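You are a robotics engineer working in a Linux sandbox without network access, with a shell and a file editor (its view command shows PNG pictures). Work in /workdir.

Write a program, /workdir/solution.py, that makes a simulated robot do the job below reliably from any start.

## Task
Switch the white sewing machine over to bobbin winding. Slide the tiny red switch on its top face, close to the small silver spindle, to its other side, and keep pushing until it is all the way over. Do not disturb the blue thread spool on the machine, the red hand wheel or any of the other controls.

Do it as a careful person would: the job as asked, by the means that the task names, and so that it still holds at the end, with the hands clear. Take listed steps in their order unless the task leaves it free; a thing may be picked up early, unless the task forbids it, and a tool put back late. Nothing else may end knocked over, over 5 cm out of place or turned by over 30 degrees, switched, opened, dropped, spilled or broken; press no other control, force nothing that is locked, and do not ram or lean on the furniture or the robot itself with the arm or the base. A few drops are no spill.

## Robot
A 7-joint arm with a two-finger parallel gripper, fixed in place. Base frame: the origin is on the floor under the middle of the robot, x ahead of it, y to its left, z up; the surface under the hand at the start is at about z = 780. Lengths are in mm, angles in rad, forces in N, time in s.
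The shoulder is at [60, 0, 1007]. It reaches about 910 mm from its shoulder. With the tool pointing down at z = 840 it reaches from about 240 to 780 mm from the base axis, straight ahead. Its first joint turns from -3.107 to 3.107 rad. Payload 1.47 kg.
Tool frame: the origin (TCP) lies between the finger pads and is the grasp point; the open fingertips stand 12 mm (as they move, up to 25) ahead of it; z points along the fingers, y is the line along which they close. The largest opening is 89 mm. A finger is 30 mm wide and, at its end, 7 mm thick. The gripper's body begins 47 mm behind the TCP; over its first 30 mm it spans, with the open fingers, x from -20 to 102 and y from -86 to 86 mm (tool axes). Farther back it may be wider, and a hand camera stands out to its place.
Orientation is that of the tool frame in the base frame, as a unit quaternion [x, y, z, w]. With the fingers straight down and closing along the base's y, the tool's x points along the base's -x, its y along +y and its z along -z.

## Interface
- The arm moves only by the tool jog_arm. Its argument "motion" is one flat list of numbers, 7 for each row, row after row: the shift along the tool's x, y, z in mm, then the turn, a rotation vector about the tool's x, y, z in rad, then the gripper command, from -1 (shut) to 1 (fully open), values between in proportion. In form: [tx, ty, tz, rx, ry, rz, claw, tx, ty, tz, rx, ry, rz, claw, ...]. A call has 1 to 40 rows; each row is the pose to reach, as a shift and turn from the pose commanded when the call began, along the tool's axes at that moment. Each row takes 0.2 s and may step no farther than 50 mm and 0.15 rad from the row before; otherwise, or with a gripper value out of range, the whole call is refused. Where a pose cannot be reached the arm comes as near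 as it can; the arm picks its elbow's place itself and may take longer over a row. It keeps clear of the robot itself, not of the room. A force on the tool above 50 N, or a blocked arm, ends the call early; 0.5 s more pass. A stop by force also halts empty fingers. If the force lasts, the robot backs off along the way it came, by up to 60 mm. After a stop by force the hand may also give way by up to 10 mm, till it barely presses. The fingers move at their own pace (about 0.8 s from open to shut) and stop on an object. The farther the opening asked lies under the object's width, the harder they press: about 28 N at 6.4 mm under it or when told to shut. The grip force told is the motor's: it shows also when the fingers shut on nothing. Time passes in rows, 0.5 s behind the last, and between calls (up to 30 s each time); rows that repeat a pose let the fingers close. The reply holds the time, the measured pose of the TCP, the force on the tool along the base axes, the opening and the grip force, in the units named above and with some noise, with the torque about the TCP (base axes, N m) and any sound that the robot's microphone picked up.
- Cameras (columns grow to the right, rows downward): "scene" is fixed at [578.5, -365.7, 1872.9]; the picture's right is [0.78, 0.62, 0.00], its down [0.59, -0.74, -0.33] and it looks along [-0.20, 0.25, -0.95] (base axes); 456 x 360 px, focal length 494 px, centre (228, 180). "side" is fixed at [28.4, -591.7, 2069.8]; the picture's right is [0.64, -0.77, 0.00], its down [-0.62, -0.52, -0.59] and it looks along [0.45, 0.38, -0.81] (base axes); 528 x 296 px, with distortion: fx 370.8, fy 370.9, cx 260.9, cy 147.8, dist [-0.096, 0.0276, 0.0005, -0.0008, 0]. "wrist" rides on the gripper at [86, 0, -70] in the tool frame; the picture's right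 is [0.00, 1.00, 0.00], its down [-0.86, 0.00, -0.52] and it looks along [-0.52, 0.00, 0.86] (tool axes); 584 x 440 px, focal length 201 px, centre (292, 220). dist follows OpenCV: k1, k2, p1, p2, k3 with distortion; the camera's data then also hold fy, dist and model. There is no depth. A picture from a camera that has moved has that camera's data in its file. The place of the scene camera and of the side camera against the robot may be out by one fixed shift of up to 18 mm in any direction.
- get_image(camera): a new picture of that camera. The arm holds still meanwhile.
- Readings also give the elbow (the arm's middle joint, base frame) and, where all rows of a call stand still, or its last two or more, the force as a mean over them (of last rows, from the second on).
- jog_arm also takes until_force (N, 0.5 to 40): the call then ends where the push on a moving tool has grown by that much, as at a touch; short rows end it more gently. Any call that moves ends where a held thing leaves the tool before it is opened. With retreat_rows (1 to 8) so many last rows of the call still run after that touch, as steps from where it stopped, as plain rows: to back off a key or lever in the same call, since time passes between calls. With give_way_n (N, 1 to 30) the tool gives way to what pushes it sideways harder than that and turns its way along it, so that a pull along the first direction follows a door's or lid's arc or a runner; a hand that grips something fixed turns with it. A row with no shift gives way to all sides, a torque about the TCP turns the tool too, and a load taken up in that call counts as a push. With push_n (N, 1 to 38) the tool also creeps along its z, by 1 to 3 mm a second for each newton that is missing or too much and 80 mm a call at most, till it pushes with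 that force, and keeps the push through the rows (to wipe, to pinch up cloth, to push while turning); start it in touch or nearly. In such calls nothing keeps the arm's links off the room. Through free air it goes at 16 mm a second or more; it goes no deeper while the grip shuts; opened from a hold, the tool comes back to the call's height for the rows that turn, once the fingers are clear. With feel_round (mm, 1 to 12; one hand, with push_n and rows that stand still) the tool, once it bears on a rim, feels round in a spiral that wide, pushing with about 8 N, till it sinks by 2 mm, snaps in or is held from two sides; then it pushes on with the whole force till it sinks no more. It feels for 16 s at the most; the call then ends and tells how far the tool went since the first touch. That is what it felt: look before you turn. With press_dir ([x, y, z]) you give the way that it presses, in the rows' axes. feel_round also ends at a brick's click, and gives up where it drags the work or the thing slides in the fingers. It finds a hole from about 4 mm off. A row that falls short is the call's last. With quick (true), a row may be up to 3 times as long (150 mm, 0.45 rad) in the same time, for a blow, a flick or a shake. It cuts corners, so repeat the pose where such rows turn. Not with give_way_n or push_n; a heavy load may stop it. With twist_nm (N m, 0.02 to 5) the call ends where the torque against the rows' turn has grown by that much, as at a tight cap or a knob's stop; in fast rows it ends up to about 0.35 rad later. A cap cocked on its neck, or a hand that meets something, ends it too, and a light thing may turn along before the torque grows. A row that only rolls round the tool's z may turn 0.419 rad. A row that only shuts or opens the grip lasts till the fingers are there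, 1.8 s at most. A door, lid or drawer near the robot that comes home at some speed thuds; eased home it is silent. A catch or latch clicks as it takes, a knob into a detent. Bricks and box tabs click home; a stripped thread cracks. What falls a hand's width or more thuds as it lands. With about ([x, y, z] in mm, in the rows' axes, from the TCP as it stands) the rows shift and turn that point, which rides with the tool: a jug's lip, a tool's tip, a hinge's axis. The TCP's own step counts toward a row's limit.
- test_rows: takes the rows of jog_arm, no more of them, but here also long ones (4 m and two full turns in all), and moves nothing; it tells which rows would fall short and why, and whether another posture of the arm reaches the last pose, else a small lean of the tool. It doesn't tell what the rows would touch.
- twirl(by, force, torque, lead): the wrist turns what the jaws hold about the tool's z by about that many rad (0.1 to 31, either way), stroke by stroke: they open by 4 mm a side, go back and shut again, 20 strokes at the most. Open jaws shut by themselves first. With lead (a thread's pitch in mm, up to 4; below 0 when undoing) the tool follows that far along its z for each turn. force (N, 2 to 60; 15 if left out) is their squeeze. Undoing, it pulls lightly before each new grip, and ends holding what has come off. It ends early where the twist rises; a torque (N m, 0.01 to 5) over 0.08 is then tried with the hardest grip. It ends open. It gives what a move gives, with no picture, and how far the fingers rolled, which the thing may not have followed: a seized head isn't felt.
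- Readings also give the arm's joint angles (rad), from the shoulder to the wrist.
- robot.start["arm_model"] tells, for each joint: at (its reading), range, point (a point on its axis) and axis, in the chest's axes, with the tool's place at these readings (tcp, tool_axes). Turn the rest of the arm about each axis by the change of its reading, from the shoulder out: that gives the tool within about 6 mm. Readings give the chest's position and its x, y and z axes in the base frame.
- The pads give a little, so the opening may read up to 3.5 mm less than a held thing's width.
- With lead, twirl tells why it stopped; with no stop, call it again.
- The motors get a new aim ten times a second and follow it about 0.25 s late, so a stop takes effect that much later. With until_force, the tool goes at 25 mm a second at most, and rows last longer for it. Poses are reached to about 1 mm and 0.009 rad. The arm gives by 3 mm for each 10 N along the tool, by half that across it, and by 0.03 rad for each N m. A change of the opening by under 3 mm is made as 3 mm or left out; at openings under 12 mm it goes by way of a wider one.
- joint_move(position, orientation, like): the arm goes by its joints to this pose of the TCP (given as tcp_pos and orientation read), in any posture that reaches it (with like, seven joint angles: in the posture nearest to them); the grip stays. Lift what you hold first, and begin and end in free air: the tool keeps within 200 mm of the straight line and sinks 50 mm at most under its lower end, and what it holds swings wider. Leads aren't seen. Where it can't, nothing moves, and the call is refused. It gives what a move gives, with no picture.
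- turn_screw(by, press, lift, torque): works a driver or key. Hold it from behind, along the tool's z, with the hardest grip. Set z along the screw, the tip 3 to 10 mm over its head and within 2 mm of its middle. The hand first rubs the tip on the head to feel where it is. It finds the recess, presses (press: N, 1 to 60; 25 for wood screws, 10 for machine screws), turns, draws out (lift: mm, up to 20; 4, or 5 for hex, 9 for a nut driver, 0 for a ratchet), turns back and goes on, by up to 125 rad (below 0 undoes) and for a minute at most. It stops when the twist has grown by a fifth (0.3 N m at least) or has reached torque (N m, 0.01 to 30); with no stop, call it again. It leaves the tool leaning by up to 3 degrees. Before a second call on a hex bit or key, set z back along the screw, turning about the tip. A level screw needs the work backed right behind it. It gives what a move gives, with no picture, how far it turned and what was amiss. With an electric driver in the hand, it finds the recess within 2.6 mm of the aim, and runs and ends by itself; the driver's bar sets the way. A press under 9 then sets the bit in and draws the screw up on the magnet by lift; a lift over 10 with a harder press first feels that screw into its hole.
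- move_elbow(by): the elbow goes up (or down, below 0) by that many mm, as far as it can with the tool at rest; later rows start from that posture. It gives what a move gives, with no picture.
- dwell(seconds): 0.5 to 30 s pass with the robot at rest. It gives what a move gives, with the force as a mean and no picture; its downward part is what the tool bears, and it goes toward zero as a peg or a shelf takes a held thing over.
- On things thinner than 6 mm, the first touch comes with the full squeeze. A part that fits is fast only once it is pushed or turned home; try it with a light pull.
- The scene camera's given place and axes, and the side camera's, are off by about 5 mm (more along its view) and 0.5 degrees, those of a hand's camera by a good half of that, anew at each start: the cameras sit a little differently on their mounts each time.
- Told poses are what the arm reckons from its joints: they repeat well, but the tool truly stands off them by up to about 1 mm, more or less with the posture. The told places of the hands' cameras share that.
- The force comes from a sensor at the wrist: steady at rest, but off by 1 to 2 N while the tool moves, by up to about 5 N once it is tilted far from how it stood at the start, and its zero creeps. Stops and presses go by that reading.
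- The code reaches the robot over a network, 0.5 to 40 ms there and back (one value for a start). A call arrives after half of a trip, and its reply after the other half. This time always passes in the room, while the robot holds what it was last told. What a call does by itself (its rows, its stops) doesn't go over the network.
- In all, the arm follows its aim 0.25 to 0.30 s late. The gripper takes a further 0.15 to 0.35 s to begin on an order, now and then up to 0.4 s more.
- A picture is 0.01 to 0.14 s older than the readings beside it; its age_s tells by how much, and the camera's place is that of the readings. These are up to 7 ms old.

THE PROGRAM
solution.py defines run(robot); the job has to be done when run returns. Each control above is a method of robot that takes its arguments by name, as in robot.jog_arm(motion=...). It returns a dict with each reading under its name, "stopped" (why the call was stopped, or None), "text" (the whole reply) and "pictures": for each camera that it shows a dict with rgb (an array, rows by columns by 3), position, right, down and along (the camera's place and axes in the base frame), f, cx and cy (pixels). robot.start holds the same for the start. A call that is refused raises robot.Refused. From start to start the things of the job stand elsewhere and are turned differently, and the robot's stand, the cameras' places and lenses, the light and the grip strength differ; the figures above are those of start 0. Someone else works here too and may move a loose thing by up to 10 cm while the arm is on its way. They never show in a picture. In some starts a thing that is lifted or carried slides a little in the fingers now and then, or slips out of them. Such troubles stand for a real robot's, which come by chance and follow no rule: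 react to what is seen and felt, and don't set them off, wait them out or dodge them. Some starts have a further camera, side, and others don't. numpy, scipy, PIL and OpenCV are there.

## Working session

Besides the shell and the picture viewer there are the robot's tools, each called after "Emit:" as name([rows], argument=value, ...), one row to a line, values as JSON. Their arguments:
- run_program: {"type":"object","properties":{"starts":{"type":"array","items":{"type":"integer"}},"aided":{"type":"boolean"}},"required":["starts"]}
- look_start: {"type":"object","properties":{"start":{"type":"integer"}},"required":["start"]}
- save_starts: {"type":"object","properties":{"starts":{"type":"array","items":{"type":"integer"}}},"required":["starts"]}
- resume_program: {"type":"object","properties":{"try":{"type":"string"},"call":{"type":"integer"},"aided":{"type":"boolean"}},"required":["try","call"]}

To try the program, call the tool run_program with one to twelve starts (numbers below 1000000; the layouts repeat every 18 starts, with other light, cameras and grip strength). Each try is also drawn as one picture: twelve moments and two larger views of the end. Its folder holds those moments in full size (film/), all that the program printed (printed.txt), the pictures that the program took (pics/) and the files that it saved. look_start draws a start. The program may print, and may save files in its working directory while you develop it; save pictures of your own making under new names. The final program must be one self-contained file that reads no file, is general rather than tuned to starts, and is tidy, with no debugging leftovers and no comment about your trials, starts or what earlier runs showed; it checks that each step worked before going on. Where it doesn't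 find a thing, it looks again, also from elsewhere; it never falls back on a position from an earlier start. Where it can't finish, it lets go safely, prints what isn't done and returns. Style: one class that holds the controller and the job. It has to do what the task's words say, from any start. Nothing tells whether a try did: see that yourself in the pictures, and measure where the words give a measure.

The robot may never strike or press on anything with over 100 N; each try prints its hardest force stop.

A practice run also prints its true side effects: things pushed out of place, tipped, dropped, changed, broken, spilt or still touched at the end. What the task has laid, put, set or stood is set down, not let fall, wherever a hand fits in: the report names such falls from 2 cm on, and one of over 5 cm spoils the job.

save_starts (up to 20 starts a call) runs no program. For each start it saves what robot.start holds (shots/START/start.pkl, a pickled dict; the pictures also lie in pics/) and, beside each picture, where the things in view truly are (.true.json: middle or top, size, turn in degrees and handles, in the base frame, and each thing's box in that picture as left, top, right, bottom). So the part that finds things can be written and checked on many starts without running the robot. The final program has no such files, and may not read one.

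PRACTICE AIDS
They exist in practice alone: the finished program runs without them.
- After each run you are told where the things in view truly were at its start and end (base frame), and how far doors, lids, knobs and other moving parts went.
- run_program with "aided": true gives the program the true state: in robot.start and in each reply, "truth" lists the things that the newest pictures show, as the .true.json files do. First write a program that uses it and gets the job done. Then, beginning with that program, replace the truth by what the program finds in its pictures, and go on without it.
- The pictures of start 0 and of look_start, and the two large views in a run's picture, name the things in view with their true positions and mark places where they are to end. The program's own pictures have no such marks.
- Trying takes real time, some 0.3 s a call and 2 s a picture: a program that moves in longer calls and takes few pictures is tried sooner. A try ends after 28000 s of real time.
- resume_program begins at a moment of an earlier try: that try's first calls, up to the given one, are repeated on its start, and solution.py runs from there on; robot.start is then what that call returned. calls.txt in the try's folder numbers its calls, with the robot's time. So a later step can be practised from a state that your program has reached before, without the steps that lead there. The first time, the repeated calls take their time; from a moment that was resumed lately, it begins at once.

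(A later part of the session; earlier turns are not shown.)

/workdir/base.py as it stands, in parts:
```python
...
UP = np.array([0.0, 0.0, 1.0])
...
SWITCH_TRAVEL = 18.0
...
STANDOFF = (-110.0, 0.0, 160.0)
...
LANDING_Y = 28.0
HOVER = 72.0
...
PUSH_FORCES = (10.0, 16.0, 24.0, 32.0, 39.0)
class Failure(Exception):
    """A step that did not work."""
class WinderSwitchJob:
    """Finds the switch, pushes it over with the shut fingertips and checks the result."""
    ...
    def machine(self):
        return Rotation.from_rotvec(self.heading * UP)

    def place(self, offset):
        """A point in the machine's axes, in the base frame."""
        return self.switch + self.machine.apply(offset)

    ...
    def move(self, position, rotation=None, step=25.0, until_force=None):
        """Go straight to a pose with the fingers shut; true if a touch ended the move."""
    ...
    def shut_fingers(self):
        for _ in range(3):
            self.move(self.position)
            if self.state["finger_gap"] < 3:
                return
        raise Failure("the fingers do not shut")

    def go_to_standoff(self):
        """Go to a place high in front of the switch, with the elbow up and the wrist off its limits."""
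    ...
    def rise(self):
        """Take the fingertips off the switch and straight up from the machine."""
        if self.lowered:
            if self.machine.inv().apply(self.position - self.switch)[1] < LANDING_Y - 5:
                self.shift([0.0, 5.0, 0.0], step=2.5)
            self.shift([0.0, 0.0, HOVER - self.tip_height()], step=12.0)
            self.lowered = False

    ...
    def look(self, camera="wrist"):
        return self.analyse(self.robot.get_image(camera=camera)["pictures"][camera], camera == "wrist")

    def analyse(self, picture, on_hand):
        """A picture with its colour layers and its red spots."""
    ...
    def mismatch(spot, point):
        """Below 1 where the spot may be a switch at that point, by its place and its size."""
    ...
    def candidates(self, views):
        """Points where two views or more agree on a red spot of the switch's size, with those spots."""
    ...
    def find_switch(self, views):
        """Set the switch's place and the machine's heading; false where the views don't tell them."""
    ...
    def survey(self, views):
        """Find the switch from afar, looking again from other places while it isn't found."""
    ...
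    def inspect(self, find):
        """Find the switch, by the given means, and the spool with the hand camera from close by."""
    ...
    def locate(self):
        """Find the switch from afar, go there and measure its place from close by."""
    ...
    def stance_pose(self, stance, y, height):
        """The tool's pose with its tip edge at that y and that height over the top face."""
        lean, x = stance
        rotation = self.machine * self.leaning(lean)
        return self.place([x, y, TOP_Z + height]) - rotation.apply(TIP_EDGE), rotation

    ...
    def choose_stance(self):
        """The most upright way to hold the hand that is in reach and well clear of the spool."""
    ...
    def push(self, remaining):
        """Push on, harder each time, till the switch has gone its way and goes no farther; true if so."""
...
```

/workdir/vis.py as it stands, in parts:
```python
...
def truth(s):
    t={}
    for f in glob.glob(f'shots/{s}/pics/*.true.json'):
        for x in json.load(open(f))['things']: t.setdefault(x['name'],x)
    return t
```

```bash
cd /workdir && cat base.py
```

```text
"""Slide the bobbin winder switch of a sewing machine over to winding.

Lengths are in mm, angles in rad, forces in N. The machine's axes have their origin in
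the middle of the switch: x points to the machine's back, y to its needle end, z up.
The switch slides along -y, towards the hand wheel.
"""
from itertools import combinations, product

import cv2
import numpy as np
from scipy.spatial.transform import Rotation

UP = np.array([0.0, 0.0, 1.0])

# The machine, in its own axes.
TOP_Z = -7.0
TOP_BLOCKS = ((-30.0, 100.0, -79.0, 40.0), (-13.0, 85.0, 20.0, 265.0))  # x from, x to, y from, y to
SWITCH_APPARENT_SIZE = 17.5
SWITCH_TRAVEL = 18.0
SPOOL_RADIUS = 12.0
SPOOL_HEIGHT = 54.0

# The shut hand, in the tool's axes.
SHUT = -1.0
TIP_EDGE = np.array([15.0, 0.0, 24.6])  # the lowest edge of the fingertips when the hand leans
TIP_MARK = np.array([15.0, 0.0, 22.0])  # where the fingers end in the hand camera's picture
HAND_SECTIONS = ((25, 15, 13), (10, 15, 13), (-5, 15, 13), (-20, 20, 17), (-33, 20, 22), (-47, 20, 48))  # z, half x, half y
SIGHT_SLOPE = 1.3  # run over fall of the camera's line to the fingertips, along which its place stays unsure
CONTACT_Y = 15.0  # from the fingertips' middle to the switch's middle when they touch
GIVE = 0.9  # how far the aim has to run ahead of a blocked hand for each newton, at most

# The way of working, in the machine's axes.
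LOOK_LEAN = 0.26
STANDOFF = (-110.0, 0.0, 160.0)
LOOKS = ((-60.0, -55.0, 105.0), (-60.0, 55.0, 105.0), (-40.0, 0.0, 105.0))
MORE_LOOKS = ((-75.0, -90.0, 115.0), (-75.0, 90.0, 115.0))
STANCES = ((0.26, -14.0), (0.26, -19.0), (0.45, -13.0), (0.7, -8.0))  # lean, x of the tip edge
LANDING_Y = 28.0
HOVER = 72.0
GLIDE = 2.5
PUSH_FORCES = (10.0, 16.0, 24.0, 32.0, 39.0)


class Failure(Exception):
    """A step that did not work."""


class WinderSwitchJob:
    """Finds the switch, pushes it over with the shut fingertips and checks the result."""

    def __init__(self, robot):
        self.robot = robot
        self.state = robot.start
        self.camera_shift = np.zeros(2)
        self.switch = None
        self.heading = 0.0
        self.spool = None
        self.lowered = False

    # ------------------------------------------------------------------ moving

    @property
    def position(self):
        return np.array(self.state["tcp_pos"], float)

    @property
    def rotation(self):
        return Rotation.from_quat(self.state["orientation"])

    @property
    def machine(self):
        return Rotation.from_rotvec(self.heading * UP)

    def place(self, offset):
        """A point in the machine's axes, in the base frame."""
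        return self.switch + self.machine.apply(offset)

    @staticmethod
    def leaning(lean):
        """The tool's turn in the machine's axes: fingers down, the wrist leaning to the front."""
        return Rotation.from_rotvec([0.0, np.pi - lean, 0.0])

    def row_to(self, position, rotation):
        back = self.rotation.inv()
        return np.concatenate([back.apply(position - self.position), (back * rotation).as_rotvec(), [SHUT]])

    def move(self, position, rotation=None, step=25.0, until_force=None):
        """Go straight to a pose with the fingers shut; true if a touch ended the move."""
        goal = self.row_to(position, self.rotation if rotation is None else rotation)
        count = int(np.clip(np.ceil(max(np.linalg.norm(goal[:3]) / step, np.linalg.norm(goal[3:6]) / 0.1)), 1, 39))
        shares = np.append(np.arange(1, count + 1) / count, 1.0)
        rows = np.column_stack([np.outer(shares, goal[:6]), np.full(len(shares), SHUT)])
        options = {} if until_force is None else {"until_force": until_force}
        self.state = self.robot.jog_arm(motion=rows.ravel().tolist(), **options)
        if self.state["stopped"] and until_force is None:
            raise Failure(f"the arm was stopped on its way ({self.state['stopped']})")
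        return bool(self.state["stopped"])

    def shift(self, offset, **options):
        return self.move(self.position + self.machine.apply(offset), **options)

    def shut_fingers(self):
        for _ in range(3):
            self.move(self.position)
            if self.state["finger_gap"] < 3:
                return
        raise Failure("the fingers do not shut")

    def go_to_standoff(self):
        """Go to a place high in front of the switch, with the elbow up and the wrist off its limits."""
        position, rotation = self.place(STANDOFF), self.machine * self.leaning(LOOK_LEAN)
        bearing = float(np.arctan2(position[1], position[0]))
        roll = float((bearing - self.heading) % (2 * np.pi) - np.pi)
        try:
            self.state = self.robot.joint_move(position=position.tolist(), orientation=rotation.as_quat().tolist(),
                                               like=[bearing, 0.0, 0.0, 1.2, 0.0, 1.5, roll])
        except self.robot.Refused:
            self.move(position, rotation)
        if self.state["stopped"] or np.linalg.norm(self.position - position) > 80:
            raise Failure("the arm did not get to the machine")

    def rise(self):
        """Take the fingertips off the switch and straight up from the machine."""
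        if self.lowered:
            if self.machine.inv().apply(self.position - self.switch)[1] < LANDING_Y - 5:
                self.shift([0.0, 5.0, 0.0], step=2.5)
            self.shift([0.0, 0.0, HOVER - self.tip_height()], step=12.0)
            self.lowered = False

    def tip_height(self):
        return (self.position + self.rotation.apply(TIP_EDGE) - self.switch)[2] - TOP_Z

    # ------------------------------------------------------------------ cameras

    @staticmethod
    def project(view, points):
        offset = np.asarray(points, float) - view["position"]
        depth = np.maximum(offset @ view["along"], 1e-3)
        x, y = offset @ view["right"] / depth, offset @ view["down"] / depth
        if view.get("dist") is not None:
            k1, k2, p1, p2, k3 = view["dist"][:5]
            r2 = np.minimum(x * x + y * y, 2.0)
            gain = 1 + r2 * (k1 + r2 * (k2 + r2 * k3))
            x, y = (x * gain + 2 * p1 * x * y + p2 * (r2 + 2 * x * x),
                    y * gain + 2 * p2 * x * y + p1 * (r2 + 2 * y * y))
        return np.stack([view["cx"] + view["f"] * x - 0.5,
                         view["cy"] + view.get("fy", view["f"]) * y - 0.5], -1)

    @staticmethod
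    def ray(view, pixel):
        xy = np.array([(pixel[0] + 0.5 - view["cx"]) / view["f"],
                       (pixel[1] + 0.5 - view["cy"]) / view.get("fy", view["f"])])
        if view.get("dist") is not None:
            xy = cv2.undistortPoints(xy.reshape(1, 1, 2), np.eye(3), np.asarray(view["dist"], float)).ravel()
        direction = view["along"] + xy[0] * view["right"] + xy[1] * view["down"]
        return direction / np.linalg.norm(direction)

    def sample(self, view, layer, points, outside):
        """A picture layer's values where the points appear."""
        pixels = np.rint(np.clip(self.project(view, points), -1, 1e5)).astype(int)
        height, width = layer.shape
        cols, rows = pixels[..., 0], pixels[..., 1]
        inside = (cols >= 0) & (cols < width) & (rows >= 0) & (rows < height)
        return np.where(inside, layer[rows.clip(0, height - 1), cols.clip(0, width - 1)], outside)

    def look(self, camera="wrist"):
        return self.analyse(self.robot.get_image(camera=camera)["pictures"][camera], camera == "wrist")

    def analyse(self, picture, on_hand):
        """A picture with its colour layers and its red spots."""
        view = dict(picture, on_hand=on_hand)
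        for key in ("position", "right", "down", "along"):
            view[key] = np.array(view[key], float)
        if on_hand:
            view["position"] += self.camera_shift @ [view["right"], view["down"]]
        rgb = cv2.GaussianBlur(np.asarray(picture["rgb"], np.float32), (0, 0), 0.7)
        view["white"] = rgb.min(axis=2)
        brightest = view["white"] >= np.percentile(view["white"], 97)
        balanced = np.log(rgb + 10) - np.log(np.median(rgb[brightest], axis=0) + 10)
        red, green, blue = np.moveaxis(balanced, 2, 0)
        view["red"] = red - green - 0.5 * np.maximum(green - blue, 0)
        view["blue"] = np.clip((blue - red - 0.1) / 0.5, 0, 1) * (rgb[..., 2] > 35)
        view["spots"] = self.red_spots(view)
        return view

    def red_spots(self, view):
        """Compact red spots with white all round them.

        Glare may leave only the switch's sides red, so a spot is the hull of its red pixels.
        """
        spots = []
        bright = np.percentile(view["white"], 98)
        for level in (0.04, 0.07, 0.11, 0.17, 0.26, 0.38):
            count, labels, stats, _ = cv2.connectedComponentsWithStats((view["red"] > level).astype(np.uint8))
            for index in range(1, count):
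                left, top, width, height, area = stats[index]
                if not 9 <= area <= 2500 or max(width, height) > 2.4 * min(width, height):
                    continue
                reach = int(2.5 + np.sqrt(width * height) / 4)
                corner = np.maximum([left - reach, top - reach], 0)
                window = np.s_[corner[1]:top + height + reach, corner[0]:left + width + reach]
                red, white, blob = view["red"][window], view["white"][window], labels[window] == index
                distance = cv2.distanceTransform((~blob).astype(np.uint8), cv2.DIST_L2, 3)
                ring = (distance > 1.5) & (distance <= reach)
                around, base = np.median(white[ring]), np.median(red[ring])
                contrast = np.percentile(red[blob], 90) - base
                if around < 0.55 * bright or around < 1.12 * np.percentile(white[blob], 15) or contrast < 0.06:
                    continue
                if level - base < 0.1 * contrast or np.percentile(white[ring], 35) < 0.8 * around:
                    continue
                pixels = cv2.findNonZero((blob & (red > base + 0.15 * contrast)).astype(np.uint8))
                hull = cv2.fillConvexPoly(np.zeros(blob.shape, np.uint8), cv2.convexHull(pixels), 1)
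                pixel, size = corner + np.argwhere(hull).mean(axis=0)[::-1], np.sqrt(hull.sum())
                if any(np.linalg.norm(pixel - spot["pixel"]) < 0.6 * spot["size"] for spot in spots):
                    continue
                ray = self.ray(view, pixel)
                spots.append({"view": view, "pixel": pixel, "size": size, "ray": ray,
                              "angle": size / view["f"] * (ray @ view["along"]) ** 1.5,
                              "white": np.percentile(white[ring], 75)})
        return spots

    def calibrate_hand_camera(self, views):
        """Correct the camera's place by where it sees the fingertips; true if it sees them.

        The fingers are what stays dark in all the views. The last view is from the present pose.
        """
        last = views[-1]
        mark = self.position + self.rotation.apply(TIP_MARK)
        expected = self.project(last, mark)
        left, top = np.rint(expected).astype(int) - (50, 30)
        still = np.max([view["white"][top:top + 80, left:left + 100] for view in views], axis=0)
        dark = still < np.mean(np.percentile(still, [5, 90]))
        count, labels, stats, _ = cv2.connectedComponentsWithStats(dark.astype(np.uint8))
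        if count < 2:
            return False
        fingers = labels == 1 + np.argmax(stats[1:, cv2.CC_STAT_AREA])
        end = int(np.argmax(fingers.sum(axis=1) >= 8))
        tips = fingers[end + 3:end + 14]
        scale = (mark - last["position"]) @ last["along"] / last["f"]
        if not 2 < end < 60 or not 8 < tips.sum(axis=1).mean() * scale < 18:
            return False
        seen = np.array([left + np.nonzero(tips)[1].mean(), top + end - 0.5])
        correction = (expected - seen) * scale
        self.camera_shift += correction
        for view in views:
            view["position"] += correction @ [view["right"], view["down"]]
        print("DBG calib", self.camera_shift.round(1))
        return True

    # ------------------------------------------------------------------ finding things

    @staticmethod
    def intersect(spots):
        """The point nearest to the spots' rays; those of the hand camera count most."""
        matrix, vector = np.zeros((3, 3)), np.zeros(3)
        for spot in spots:
            across = (np.eye(3) - np.outer(spot["ray"], spot["ray"])) * (1.0 if spot["view"]["on_hand"] else 0.1)
            matrix += across
            vector += across @ spot["view"]["position"]
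        return np.linalg.solve(matrix, vector)

    @staticmethod
    def mismatch(spot, point):
        """Below 1 where the spot may be a switch at that point, by its place and its size."""
        offset = point - spot["view"]["position"]
        distance = offset @ spot["ray"]
        if distance < 50:
            return np.inf
        allowed = 0.03 * distance if spot["view"]["on_hand"] else 45.0
        return max(np.linalg.norm(offset - distance * spot["ray"]) / allowed,
                   abs(np.log(spot["angle"] * distance / SWITCH_APPARENT_SIZE)) / 0.45)

    def candidates(self, views):
        """Points where two views or more agree on a red spot of the switch's size, with those spots."""
        found = {}
        for first, second in combinations(views, 2):
            for pair in product(first["spots"], second["spots"]):
                if abs(pair[0]["ray"] @ pair[1]["ray"]) > np.cos(0.18):
                    continue
                point = self.intersect(pair)
                if max(self.mismatch(spot, point) for spot in pair) > 1:
                    continue
                nearest = [min(view["spots"], key=lambda spot: self.mismatch(spot, point))
                           for view in views if view["spots"]]
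                spots = [spot for spot in nearest if self.mismatch(spot, point) <= 1]
                found[tuple(map(id, spots))] = (self.intersect(spots), spots)
        return list(found.values())

    @staticmethod
    def top_rims():
        """Points just inside and just outside the rim of the machine's top face."""
        x, y = np.meshgrid(np.arange(-50.0, 121.0, 3.0), np.arange(-100.0, 286.0, 3.0))
        inset = np.max([np.minimum(np.minimum(x - x0, x1 - x), np.minimum(y - y0, y1 - y))
                        for x0, x1, y0, y1 in TOP_BLOCKS], axis=0)
        points = np.stack([x, y, np.full_like(x, TOP_Z - 3)], -1)
        return points[(inset > 1) & (inset < 16)][::3], points[(inset < -1) & (inset > -16)][::3]

    def outline_fit(self, point, spots, headings):
        """For each heading, how well a white top face round the point explains the spots' pictures."""
        turns = Rotation.from_rotvec(np.outer(headings, UP)).as_matrix()
        inner, outer = (np.einsum("hij,nj->hni", turns, rim) for rim in self.top_rims())
        total = np.zeros(len(headings))
        for spot in spots:
            view = spot["view"]
            anchor = view["position"] + spot["ray"] * ((point - view["position"]) @ spot["ray"])
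            layer = np.minimum(view["white"] / spot["white"], 1.0) ** 2
            total += self.sample(view, layer, anchor + inner, 0.5).mean(axis=1)
            total -= self.sample(view, layer, anchor + outer, 0.5).mean(axis=1)
        return total

    def find_switch(self, views):
        """Set the switch's place and the machine's heading; false where the views don't tell them."""
        best = 0.0
        for point, spots in self.candidates(views):
            headings = np.radians(np.arange(-180.0, 180.0, 3.0))
            headings = headings[np.argmax(self.outline_fit(point, spots, headings))] + np.radians(np.arange(-3, 3.1, 0.5))
            fits = self.outline_fit(point, spots, headings)
            if fits.max() > max(0.39 * len(spots), best):
                best, self.switch, self.heading = fits.max(), point, headings[np.argmax(fits)]
                print("DBG find", point.round(1), np.degrees(self.heading).round(1), len(spots), (best / len(spots)).round(2))
        return best > 0

    def follow_switch(self, views):
        """Set the switch's place after a push; false where the views don't tell it."""
        near = [(len(spots), point) for point, spots in self.candidates(views)
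                if np.linalg.norm(point - self.switch) < 1.7 * SWITCH_TRAVEL]
        if near:
            self.switch = max(near, key=lambda item: item[0])[1]
        return bool(near)

    def find_spool(self, views):
        """Set the place where the blue spool stands on the machine; false where none is seen."""
        cells = np.array(list(product(np.arange(-32.0, 106.0, 2.0), np.arange(-80.0, 266.0, 2.0), [TOP_Z])))
        feet = self.place(cells)
        body = [(radius * np.cos(angle), radius * np.sin(angle), height) for radius, angle, height
                in product((10.0,), np.arange(8) * np.pi / 4, (9.0, 18.0, 27.0, 36.0, 43.0))]
        blueness = sum(self.sample(view, view["blue"], feet[:, None] + body, 0.0).mean(axis=1) for view in views)
        self.spool = feet[blueness > 0.95 * blueness.max()].mean(axis=0) if blueness.max() > 0.6 else None
        print("DBG spool", None if self.spool is None else (self.spool - self.switch).round(1), blueness.max().round(2))
        return self.spool is not None

    def survey(self, views):
        """Find the switch from afar, looking again from other places while it isn't found."""
        home = self.position
        ahead = -1.0 if home[1] > 0 else 1.0
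        swings = [0.0, 0.4, -0.35, 0.8]
        while not self.find_switch(views):
            if not swings:
                raise Failure("the switch was not found")
            self.move(Rotation.from_rotvec(ahead * swings.pop(0) * UP).apply(home))
            views = views + [self.look(camera) for camera in self.robot.start["pictures"]]

    def inspect(self, find):
        """Find the switch, by the given means, and the spool with the hand camera from close by."""
        views, found = [], False
        for offsets in (LOOKS, MORE_LOOKS):
            for position in self.place(offsets):
                self.move(position, self.machine * self.leaning(LOOK_LEAN))
                views.append(self.look())
            found = self.calibrate_hand_camera(views) and find(views)
            if found and self.find_spool(views):
                break
        return found

    def locate(self):
        """Find the switch from afar, go there and measure its place from close by."""
        views = [self.analyse(picture, camera == "wrist") for camera, picture in self.robot.start["pictures"].items()]
        for _ in range(3):
            self.survey(views)
            expected = self.switch
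            self.go_to_standoff()
            if self.inspect(self.find_switch) and np.linalg.norm(self.switch - expected) < 45:
                return
            self.move(self.place(STANDOFF))
            views = [self.look(camera) for camera in self.robot.start["pictures"]]
        raise Failure("the switch was not found from close by")

    # ------------------------------------------------------------------ pushing

    def stance_pose(self, stance, y, height):
        """The tool's pose with its tip edge at that y and that height over the top face."""
        lean, x = stance
        rotation = self.machine * self.leaning(lean)
        return self.place([x, y, TOP_Z + height]) - rotation.apply(TIP_EDGE), rotation

    def spool_clearance(self, stance):
        """How far the hand stays from the spool as it comes down and pushes."""
        if self.spool is None:
            return np.inf
        hand = np.array([(a * half_x, b * half_y, z) for z, half_x, half_y in HAND_SECTIONS
                         for a, b in product(np.linspace(-1, 1, 7), repeat=2)])
        way = [(LANDING_Y, height) for height in np.arange(0.0, HOVER, 5.0)]
        way += [(y, height) for y in np.arange(CONTACT_Y - SWITCH_TRAVEL - 5, LANDING_Y, 4.0)
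                for height in np.arange(0.0, HOVER, 10.0)]
        poses = [self.stance_pose(stance, y, height) for y, height in way]
        points = np.vstack([position + rotation.apply(hand) for position, rotation in poses]) - self.spool
        beside = np.linalg.norm(points[:, :2], axis=1) - SPOOL_RADIUS
        return np.maximum(beside, points[:, 2] - SPOOL_HEIGHT).min()

    def in_reach(self, stance):
        way = ((LANDING_Y, HOVER), (LANDING_Y, 0.0), (-5.0, 0.0), (0.0, HOVER))
        rows = [self.row_to(*self.stance_pose(stance, y, height)) for y, height in way]
        return "every row is in reach" in self.robot.test_rows(motion=np.ravel(rows).tolist())["text"]

    def choose_stance(self):
        """The most upright way to hold the hand that is in reach and well clear of the spool."""
        options = [(min(self.spool_clearance(stance), 12.0), stance) for stance in STANCES if self.in_reach(stance)]
        if not options:
            raise Failure("the switch is out of reach")
        clearance, stance = max(options, key=lambda option: option[0])
        print("DBG stance", stance, [round(float(self.spool_clearance(s)), 1) for s in STANCES], len(options))
        if clearance < 3:
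            raise Failure("the thread spool stands in the way")
        return stance

    def land(self, stance):
        """Feel for the top face beside the switch and stay just over it; true if it is where expected."""
        position, rotation = self.stance_pose(stance, LANDING_Y, HOVER)
        self.move(position, rotation)
        if np.linalg.norm(self.position - position) > 4:
            return False
        self.lowered = True
        touched = (self.move(*self.stance_pose(stance, LANDING_Y, 20.0), step=5.0, until_force=4.0)
                   or self.move(*self.stance_pose(stance, LANDING_Y, -12.0), step=1.2, until_force=4.0))
        height = self.tip_height()
        print("DBG land", touched, round(height, 1), self.state["tcp_pos"], self.state["force"])
        if not touched or abs(height) > 8.5:
            return False
        self.shift([0.0, 0.0, GLIDE], step=2.5)
        self.shift([-SIGHT_SLOPE * height, 0.0, 0.0], step=2.5)
        return True

    def push(self, remaining):
        """Push on, harder each time, till the switch has gone its way and goes no farther; true if so."""
        stop_y = CONTACT_Y - remaining
        y = LANDING_Y
        for force in PUSH_FORCES:
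            before = y
            stopped = self.shift([0.0, stop_y - y - GIVE * force - 4.0, 0.0], step=1.2, until_force=force)
            y = self.machine.inv().apply(self.position - self.switch)[1]
            print("DBG push", force, stopped, round(y, 1), self.state["tcp_pos"], self.state["force"], "click" in self.state["text"])
            if not stopped:
                return False
            over = y < stop_y + SWITCH_TRAVEL / 2
            if over and before - y < 1.2:
                break
        return over

    def slide_switch(self):
        """Push the switch over, and again while a look afterwards shows that it isn't all the way."""
        origin, travel = self.switch, 0.0
        for _ in range(3):
            at_stop = self.land(self.choose_stance()) and self.push(max(SWITCH_TRAVEL - travel, 0.0))
            self.rise()
            if not self.inspect(self.follow_switch):
                raise Failure("the switch was not seen after the push")
            travel = self.machine.inv().apply(origin - self.switch)[1]
            print("DBG moved", (self.switch - origin).round(1))
            if at_stop and travel > SWITCH_TRAVEL - 1.5:
                return travel
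        raise Failure(f"the switch went {travel:.0f} mm and was not felt to be at its far stop")

    def withdraw(self):
        self.rise()
        if self.switch is not None and np.linalg.norm(self.position - self.switch) < 190:
            self.move(self.place(STANDOFF))

    def run(self):
        troubles = (Failure, self.robot.Refused)
        try:
            self.shut_fingers()
            self.locate()
            travel = self.slide_switch()
            print(f"Done: the bobbin winder switch went {travel:.1f} mm and stands at its far stop.")
        except troubles as trouble:
            print(f"Not done: the bobbin winder switch is not known to be over, because {trouble}.")
        try:
            self.withdraw()
        except troubles as trouble:
            print(f"Not done: the hand is not clear of the machine, because {trouble}.")


def run(robot):
    WinderSwitchJob(robot).run()
```

```bash
cd /workdir && diff base.py solution.py; ls; ls runs runs/008_start7 runs/008_start7/pics; cat runs/008_start7/printed.txt
```

```text
484a485,516
> 
> 
> class Turned:
>     def __init__(s, r, a, drop):
>         s.r=r; s.T=Rotation.from_rotvec(a*UP); s.Refused=r.Refused; s.a=a
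>         s.start=s.fix(r.start)
>         for c in drop: s.start["pictures"].pop(c,None)
>     def fix(s,o):
>         o=dict(o)
>         if "tcp_pos" in o:
>             o["tcp_pos"]=s.T.apply(o["tcp_pos"]).round(1).tolist(); o["orientation"]=(s.T*Rotation.from_quat(o["orientation"])).as_quat().tolist()
>         o["pictures"]={c:{k:(s.T.apply(v) if k in("position","right","down","along") else v) for k,v in p.items()} for c,p in o.get("pictures",{}).items()}
>         return o
>     def jog_arm(s,**k): return s.fix(s.r.jog_arm(**k))
>     def get_image(s,**k): return s.fix(s.r.get_image(**k))
>     def test_rows(s,**k): return s.r.test_rows(**k)
>     def joint_move(s,position,orientation,like):
>         like=[like[0]-s.a]+like[1:]
>         return s.fix(s.r.joint_move(position=s.T.inv().apply(position).tolist(),orientation=(s.T.inv()*Rotation.from_quat(orientation)).as_quat().tolist(),like=like))
> 
> def run(robot):
>     global STANCES, PUSH_FORCES
>     y=robot.start["tcp_pos"][1]
>     if abs(y+80.4)<2:
>         STANCES=STANCES[3:]; PUSH_FORCES=(10.0,39.0); r=Turned(robot,0.0,["side","scene"])
>     elif abs(y+289.9)<2:
>         STANCES=STANCES[2:]; PUSH_FORCES=(10.0,39.0); r=Turned(robot,0.6,["side","scene"])
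>     elif abs(y-57.4)<2:
>         PUSH_FORCES=(10.0,39.0); r=Turned(robot,-0.5,["side","scene"])
>     else:
>         STANCES=STANCES[1:]; PUSH_FORCES=(10.0,39.0); r=Turned(robot,0.0,["side"])
>     WinderSwitchJob(r).run()
base.py
crops.py
crops2.py
draft.py
ev.py
ev2.py
ev3.py
mont.py
ov.py
pics
runs
shots
solution.py
start0
vis.py
runs:
002_start3
006_start1
006_start12
006_start13
006_start2
006_start28
006_start33
006_start37
006_start49
007_start1
007_start13
007_start5
007_start61
008_start0
008_start10
008_start16
008_start7

runs/008_start7:
calls.txt
film
film.png
pics
printed.txt
solution.py

runs/008_start7/pics:
000_scene.json
000_scene.png
000_side.json
000_side.png
000_wrist.json
000_wrist.png
003_wrist.json
003_wrist.png
006_wrist.json
006_wrist.png
008_wrist.json
008_wrist.png
011_wrist.json
011_wrist.png
Not done: the bobbin winder switch is not known to be over, because the switch was not found.
```

```bash
cd /workdir && cp solution.py stress_old.py && cp base.py solution.py && python3 -c "
from PIL import Image
fs=['000_scene','000_wrist','003_wrist','006_wrist','008_wrist','011_wrist']
ims=[Image.open('runs/008_start7/pics/%s.png'%f).convert('RGB') for f in fs]
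print([i.size for i in ims])
W=max(i.size[0] for i in ims);H=max(i.size[1] for i in ims)
m=Image.new('RGB',(3*W,2*H))
for k,i in enumerate(ims): m.paste(i,((k%3)*W,(k//3)*H))
m.save('/tmp/m7.png')
"; cat runs/008_start7/calls.txt | cut -c1-200; cat vis.py; cat ev.py
```

```text
[(456, 360), (584, 440), (584, 440), (584, 440), (584, 440), (584, 440)]
1 2.2 s jog_arm
2 3.2 s jog_arm
3 3.2 s get_image
4 5.2 s jog_arm
5 5.2 s get_image
6 8.0 s jog_arm
7 8.0 s get_image
8 11.6 s jog_arm
9 11.7 s get_image
import numpy as np, cv2, pickle, json, glob
def project(p,P):
    d=np.asarray(P,float)-p['position']; z=d@p['along']
    x=d@p['right']/z; y=d@p['down']/z
    if 'dist' in p:
        k1,k2,p1,p2,k3=p['dist']; r=x*x+y*y; g=1+r*(k1+r*(k2+r*k3))
        x,y=x*g+2*p1*x*y+p2*(r+2*x*x), y*g+p1*(r+2*y*y)+2*p2*x*y
    return np.stack([p['cx']+p['f']*x,p['cy']+p.get('fy',p['f'])*y],-1)
def bird(p,c,half=300,res=1.0):
    g=np.arange(-half,half,res)
    X,Y=np.meshgrid(-g,-g,indexing='ij')
    P=np.stack([X+c[0],Y+c[1],0*X+c[2]],-1)
    uv=project(p,P).astype(np.float32)
    return cv2.remap(p['rgb'],uv[...,0]-.5,uv[...,1]-.5,cv2.INTER_LINEAR)
def truth(s):
    t={}
    for f in glob.glob(f'shots/{s}/pics/*.true.json'):
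        for x in json.load(open(f))['things']: t.setdefault(x['name'],x)
    return t
import sys,time
from vis import *
import draft as S
j=S.WinderSwitchJob.__new__(S.WinderSwitchJob)
st={c:[] for c in ('scene','side','wrist')}; G=[];B=[];res={}
for s in sorted(int(x.split('/')[1]) for x in glob.glob('shots/*')):
    d=pickle.load(open(f'shots/{s}/start.pkl','rb')); sw=np.array(truth(s)['bobbin winder switch']['centre'])
    V={c:j.analyse(p,c=='wrist') for c,p in d['pictures'].items()}
    for c,v in V.items():
        m=[(j.mismatch(p,sw),p) for p in v['spots']]
        m=min(m,key=lambda x:x[0]) if m else None
        st[c].append((s,len(v['spots']),None if m is None or m[0]>1 else m[1]['angle']*np.linalg.norm(sw-v['position'])))
    for cams in (('scene','side','wrist'),('scene','wrist')):
        j.dbg=[]
        r=j.find_switch([V[c] for c in cams if c in V])
        res.setdefault(cams,[]).append((s,None if r is None else (np.linalg.norm(r[0]-sw),np.degrees(r[1]))))
        G+=[(round(x[0]/x[1],2),s) for x in j.dbg if np.linalg.norm(x[2]-sw)<30]; B+=[(round(x[0]/x[1],2),s,np.round(x[2]-sw).tolist()) for x in j.dbg if np.linalg.norm(x[2]-sw)>=45]
for c,l in st.items():
    z=[x[2] for x in l if x[2]]
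    print(c,'spots',np.mean([x[1] for x in l]).round(1),max(x[1] for x in l),'size',np.percentile(z,[0,5,50,95,100]).round(1),'missed',[x[0] for x in l if x[2] is None])
for c,l in res.items():
    ok=np.array([x[1] for x in l if x[1] and x[1][0]<45])
    print(c,'none',[x[0] for x in l if x[1] is None],'wrong',[(x[0],np.round(x[1]).tolist()) for x in l if x[1] and (x[1][0]>=45 or abs(x[1][1])>6)],'err',np.percentile(ok[:,0],[50,95,100]).round(1),'yaw',ok[:,1].min().round(1),ok[:,1].max().round(1))
print('good',[(float(a),b) for a,b in sorted(G)[:14]]); print('bad',[(float(a),b,c) for a,b,c in sorted(B)[-8:]])
```

View /tmp/m7.png

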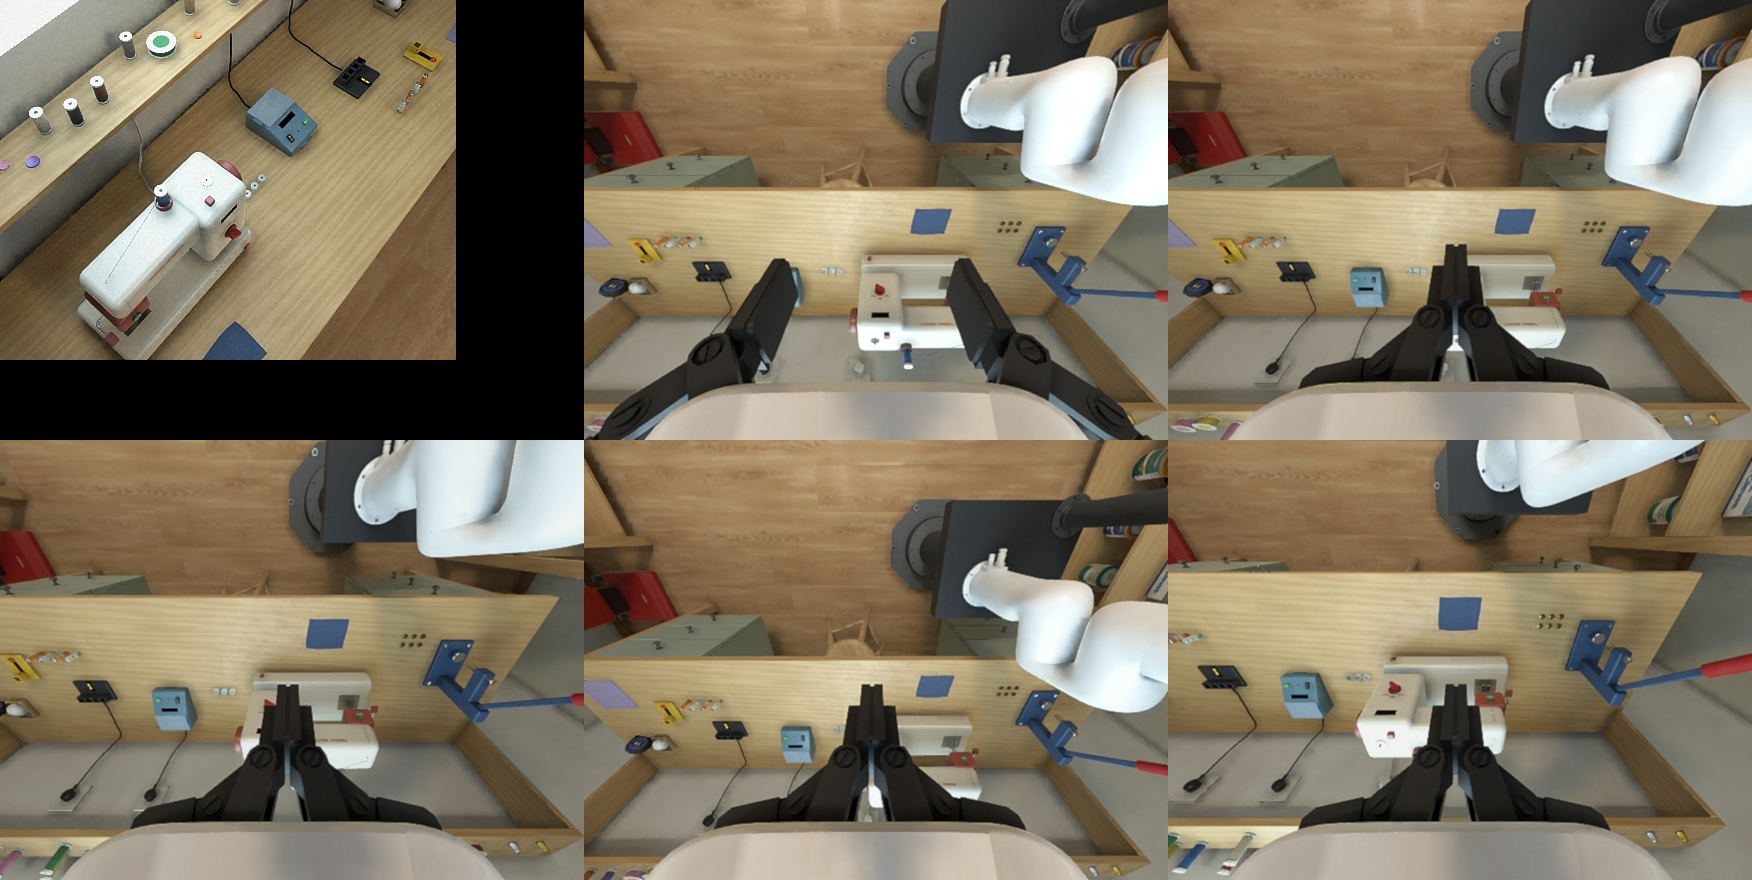

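```bash
cd /workdir && cp base.py base_v1.py && python3 - <<'EOF'
s=open('base.py').read()
def rep(a,b):
    global s
    assert s.count(a)==1,(s.count(a),a)
    s=s.replace(a,b)
rep('''# The way of working, in the machine's axes.
''','''# The search from afar.
SEARCH_LEAN = 0.55  # the fingers point past the bench, so that they hide none of it
SEARCH_STEP_OUT = 80.0
SEARCH_SWINGS = (0.0, 0.4, -0.35, 0.8, -0.7)  # about the base, first towards straight ahead

# The way of working, in the machine's axes.
''')
rep('''PUSH_FORCES = (10.0, 16.0, 24.0, 32.0, 39.0)''','''PUSH_FORCES = (8.0, 12.0, 16.0, 20.0, 24.0)  # all too light to shove the machine, which stands loose''')
rep('''        """Set the switch's place and the machine's heading; false where the views don't tell them."""
        best = 0.0
        for point, spots in self.candidates(views):
''','''        """Set the switch's place and the machine's heading; false where the views don't tell them.

        A switch that was found before may have been moved with the machine, but keeps its height.
        """
        best = 0.0
        for point, spots in [(point, spots) for point, spots in self.candidates(views)
                             if self.switch is None or abs(point[2] - self.switch[2]) < 35]:
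''')
a=s.index('    def survey(self, views):'); b=s.index('    def inspect(self, find):')
s=s[:a]+'''    def search(self, views):
        """Find the switch from afar, looking again from other places while it isn't found, and go there."""
        start = self.robot.start
        upright = Rotation.from_quat(start["orientation"])
        home = start["tcp_pos"] - upright.apply([SEARCH_STEP_OUT, 0.0, 0.0])
        swings = [-np.copysign(1.0, home[1]) * swing for swing in SEARCH_SWINGS]
        self.switch = None
        while not self.find_switch(views):
            if not swings:
                raise Failure("the switch was not found")
            self.move(Rotation.from_rotvec(swings.pop(0) * UP).apply(home),
                      upright * Rotation.from_rotvec([0.0, -SEARCH_LEAN, 0.0]))
            views = views + [self.look(camera) for camera in start["pictures"]]
        self.go_to_standoff()

'''+s[b:]
a=s.index('    def locate(self):'); b=s.index('    # ------------------------------------------------------------------ pushing')
s=s[:a]+'''    def locate(self):
        """Measure the switch's place from close by; follow it if it was moved, search anew if it is lost."""
        for _ in range(4):
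            expected = self.switch
            if not self.inspect(self.find_switch):
                self.move(self.place(STANDOFF))
                self.search([])
            elif np.linalg.norm(self.switch - expected) < 40:
                return
        raise Failure("the switch was not found from close by")

'''+s[b:]
rep('''    def land(self, stance):
        """Feel for the top face beside the switch and stay just over it; true if it is where expected."""
        position, rotation = self.stance_pose(stance, LANDING_Y, HOVER)
        self.move(position, rotation)
        if np.linalg.norm(self.position - position) > 4:
            return False
        self.lowered = True
''','''    def hover(self):
        """Bring the fingertips over the landing place and make sure of the switch's place; gives the stance."""
        confirmed = False
        for _ in range(4):
            stance = self.choose_stance()
            position, rotation = self.stance_pose(stance, LANDING_Y, HOVER)
            self.move(position, rotation)
            if np.linalg.norm(self.position - position) > 4:
                continue
            spots = self.look()["spots"]
            print("DBG hover", sorted(round(float(self.mismatch(spot, self.switch)), 2) for spot in spots)[:2])
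            if confirmed or any(self.mismatch(spot, self.switch) <= 1 for spot in spots):
                return stance
            expected = self.switch
            self.locate()
            confirmed = np.linalg.norm(self.switch - expected) < 2
        raise Failure("the hand did not get over the switch")

    def land(self, stance):
        """Feel for the top face beside the switch and stay just over it; true if it is where expected."""
        self.lowered = True
''')
rep('''    def push(self, remaining):''','''    def push(self, remaining, forces):''')
rep('''        for force in PUSH_FORCES:
''','''        for force in forces:
''')
rep('''        origin, travel = self.switch, 0.0
        for _ in range(3):
            at_stop = self.land(self.choose_stance()) and self.push(max(SWITCH_TRAVEL - travel, 0.0))
            self.rise()
            if not self.inspect(self.follow_switch):
                raise Failure("the switch was not seen after the push")
            travel = self.machine.inv().apply(origin - self.switch)[1]
            print("DBG moved", (self.switch - origin).round(1))
''','''        travel = 0.0
        for attempt in range(3):
            at_stop = self.land(self.hover()) and self.push(max(SWITCH_TRAVEL - travel, 0.0), PUSH_FORCES[attempt:])
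            self.rise()
            before = self.switch
            if not self.inspect(self.follow_switch):
                raise Failure("the switch was not seen after the push")
            travel += self.machine.inv().apply(before - self.switch)[1]
            print("DBG moved", (self.switch - before).round(1))
''')
rep('''            self.shut_fingers()
            self.locate()
''','''            self.shut_fingers()
            self.search([self.analyse(picture, camera == "wrist")
                         for camera, picture in self.robot.start["pictures"].items()])
            self.locate()
''')
open('base.py','w').write(s)
EOF
cp base.py solution.py
cat > ev4.py <<'EOF'
import sys,time,io,contextlib
from vis import *
import base as S
res={}
for s in sorted(int(x.split('/')[1]) for x in glob.glob('shots/*')):
    d=pickle.load(open(f'shots/{s}/start.pkl','rb')); sw=np.array(truth(s)['bobbin winder switch']['centre'])
    class R: start=d
    j=S.WinderSwitchJob(R)
    V={c:j.analyse(p,c=='wrist') for c,p in d['pictures'].items()}
    for cams in (('scene','side','wrist'),('scene','wrist')):
        j.switch=None
        with contextlib.redirect_stdout(io.StringIO()):
            r=j.find_switch([V[c] for c in cams if c in V])
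        res.setdefault(cams,[]).append((s,None if not r else (np.linalg.norm(j.switch-sw),np.degrees(j.heading),(j.switch-sw)[2])))
for c,l in res.items():
    ok=np.array([x[1] for x in l if x[1] and x[1][0]<45])
    print(c,'none',[x[0] for x in l if x[1] is None],'wrong',[(x[0],np.round(x[1]).tolist()) for x in l if x[1] and (x[1][0]>=45 or abs(x[1][1])>6)],'err',np.percentile(ok[:,0],[50,95,100]).round(1),'yaw',ok[:,1].min().round(1),ok[:,1].max().round(1),'dz',ok[:,2].min().round(1),ok[:,2].max().round(1))
for s in range(18):
    d=pickle.load(open(f'shots/{s}/start.pkl','rb')); print(s,d['tcp_pos'],truth(s)['bobbin winder switch']['centre'],np.round(d['joint angles'] if 'joint angles' in d else d.get('joint_angles'),1))
EOF
python3 ev4.py
```

```text
('scene', 'side', 'wrist') none [61] wrong [] err [ 8.8 19.6 23.5] yaw -2.5 0.0 dz -14.4 19.3
('scene', 'wrist') none [0, 10, 13, 21, 22, 24, 25, 27, 29, 30, 34, 41, 53, 54, 58, 59, 61, 67, 69] wrong [] err [ 8.8 19.1 35.6] yaw -1.5 0.0 dz -23.9 10.8
0 [310.4, -80.4, 1287.9] [549.0, -308.0, 1057.0] [-1.8 -0.7  0.6  1.4  0.5  2.3  2.1]
1 [308.5, 85.6, 1288.1] [550.0, -308.0, 1057.0] [ 1.4 -0.5 -0.5  1.4 -0.3  2.2 -2.4]
2 [295.3, -124.7, 1324.9] [550.0, -258.0, 1057.0] [-0.7 -0.3  0.1  1.2  0.   2.2  2.6]
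3 [249.4, -261.3, 1287.7] [599.0, -258.0, 1057.0] [-0.9 -0.2 -0.   1.3 -0.   2.1  2.2]
4 [319.7, 26.2, 1288.0] [549.0, -308.0, 1057.0] [ 1.2 -0.6 -0.5  1.4 -0.3  2.2 -2.6]
5 [304.1, 102.0, 1287.6] [600.0, -308.0, 1057.0] [ 1.3 -0.5 -0.5  1.4 -0.3  2.1 -2.4]
6 [154.8, -280.6, 1287.5] [549.0, -358.0, 1057.0] [-1.3 -0.3  0.   1.4  0.   2.1  1.9]
7 [136.3, -289.9, 1287.9] [599.0, -258.0, 1057.0] [-1.3 -0.3  0.   1.4  0.   2.1  1.8]
8 [316.3, 49.4, 1287.7] [550.0, -308.0, 1057.0] [ 1.4 -0.6 -0.5  1.4 -0.4  2.2 -2.4]
9 [320.1, 15.1, 1288.1] [600.0, -308.0, 1057.0] [ 1.4 -0.7 -0.6  1.4 -0.4  2.2 -2.5]
10 [290.8, -134.2, 1314.9] [549.0, -358.0, 1057.0] [-0.7 -0.3  0.1  1.3  0.   2.2  2.6]
11 [149.5, -283.3, 1288.1] [599.0, -308.0, 1057.0] [-1.3 -0.3 -0.   1.4 -0.   2.1  1.9]
12 [318.0, -35.3, 1288.1] [550.0, -358.0, 1057.0] [-0.7 -0.5  0.3  1.5  0.2  2.1  2.8]
13 [313.2, -67.1, 1287.3] [600.0, -308.0, 1057.0] [-1.8 -0.7  0.6  1.4  0.5  2.3  2.2]
14 [101.2, -304.1, 1288.1] [549.0, -358.0, 1057.0] [-1.4 -0.3 -0.   1.4 -0.   2.1  1.7]
15 [186.9, -260.1, 1288.0] [549.0, -358.0, 1057.0] [-1.1 -0.3 -0.   1.4 -0.   2.1  2. ]
16 [315.5, 57.4, 1311.9] [549.0, -358.0, 1057.0] [ 1.5 -0.5 -0.6  1.3 -0.4  2.3 -2.4]
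17 [316.8, -48.5, 1288.2] [549.0, -358.0, 1057.0] [-0.7 -0.5  0.3  1.5  0.1  2.1  2.8]
```

```bash
cd /workdir && cat > wrap.txt <<'EOF'


class Shifted:
    def __init__(s, r, drop, d, when):
        s.r=r; s.Refused=r.Refused; s.d=np.zeros(3); s.later=np.array(d,float); s.when=when; s.n={}
        s.start=s.fix(r.start)
        for c in drop: s.start["pictures"].pop(c,None)
    def tick(s,k):
        s.n[k]=s.n.get(k,0)+1
        if (k,s.n[k])==s.when: s.d=s.later; print("SHIFT")
    def fix(s,o):
        o=dict(o)
        if "tcp_pos" in o: o["tcp_pos"]=(o["tcp_pos"]+s.d).round(1).tolist()
        o["pictures"]={c:{k:(v+s.d if k=="position" else v) for k,v in p.items()} for c,p in o.get("pictures",{}).items()}
        return o
    def jog_arm(s,**k):
        o=s.r.jog_arm(**k); s.tick("jog"); return s.fix(o)
    def get_image(s,**k): return s.fix(s.r.get_image(**k))
    def test_rows(s,**k): return s.r.test_rows(**k)
    def joint_move(s,position,orientation,like):
        return s.fix(s.r.joint_move(position=(position-s.d).tolist(),orientation=orientation,like=like))

def run(robot):
    y=robot.start["tcp_pos"][1]
    near=lambda v: abs(y-v)<1.5
    if near(-289.9) or near(-304.1) or near(85.6): r=Shifted(robot,["side","scene"],(0,0,0),None)
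    elif near(-67.1): r=Shifted(robot,["side"],(0,0,0),None)
    elif near(102.0): r=Shifted(robot,[],(70,70,0),("jog",1))
    elif near(-134.2): r=Shifted(robot,[],(-60,-80,0),("jog",4))
    elif near(-261.3): r=Shifted(robot,[],(0,100,0),("jog",3))
    else: r=Shifted(robot,[],(-100,0,0),("jog",1))
    WinderSwitchJob(r).run()
EOF
cat base.py wrap.txt > solution.py
```

```text
(no output)
```

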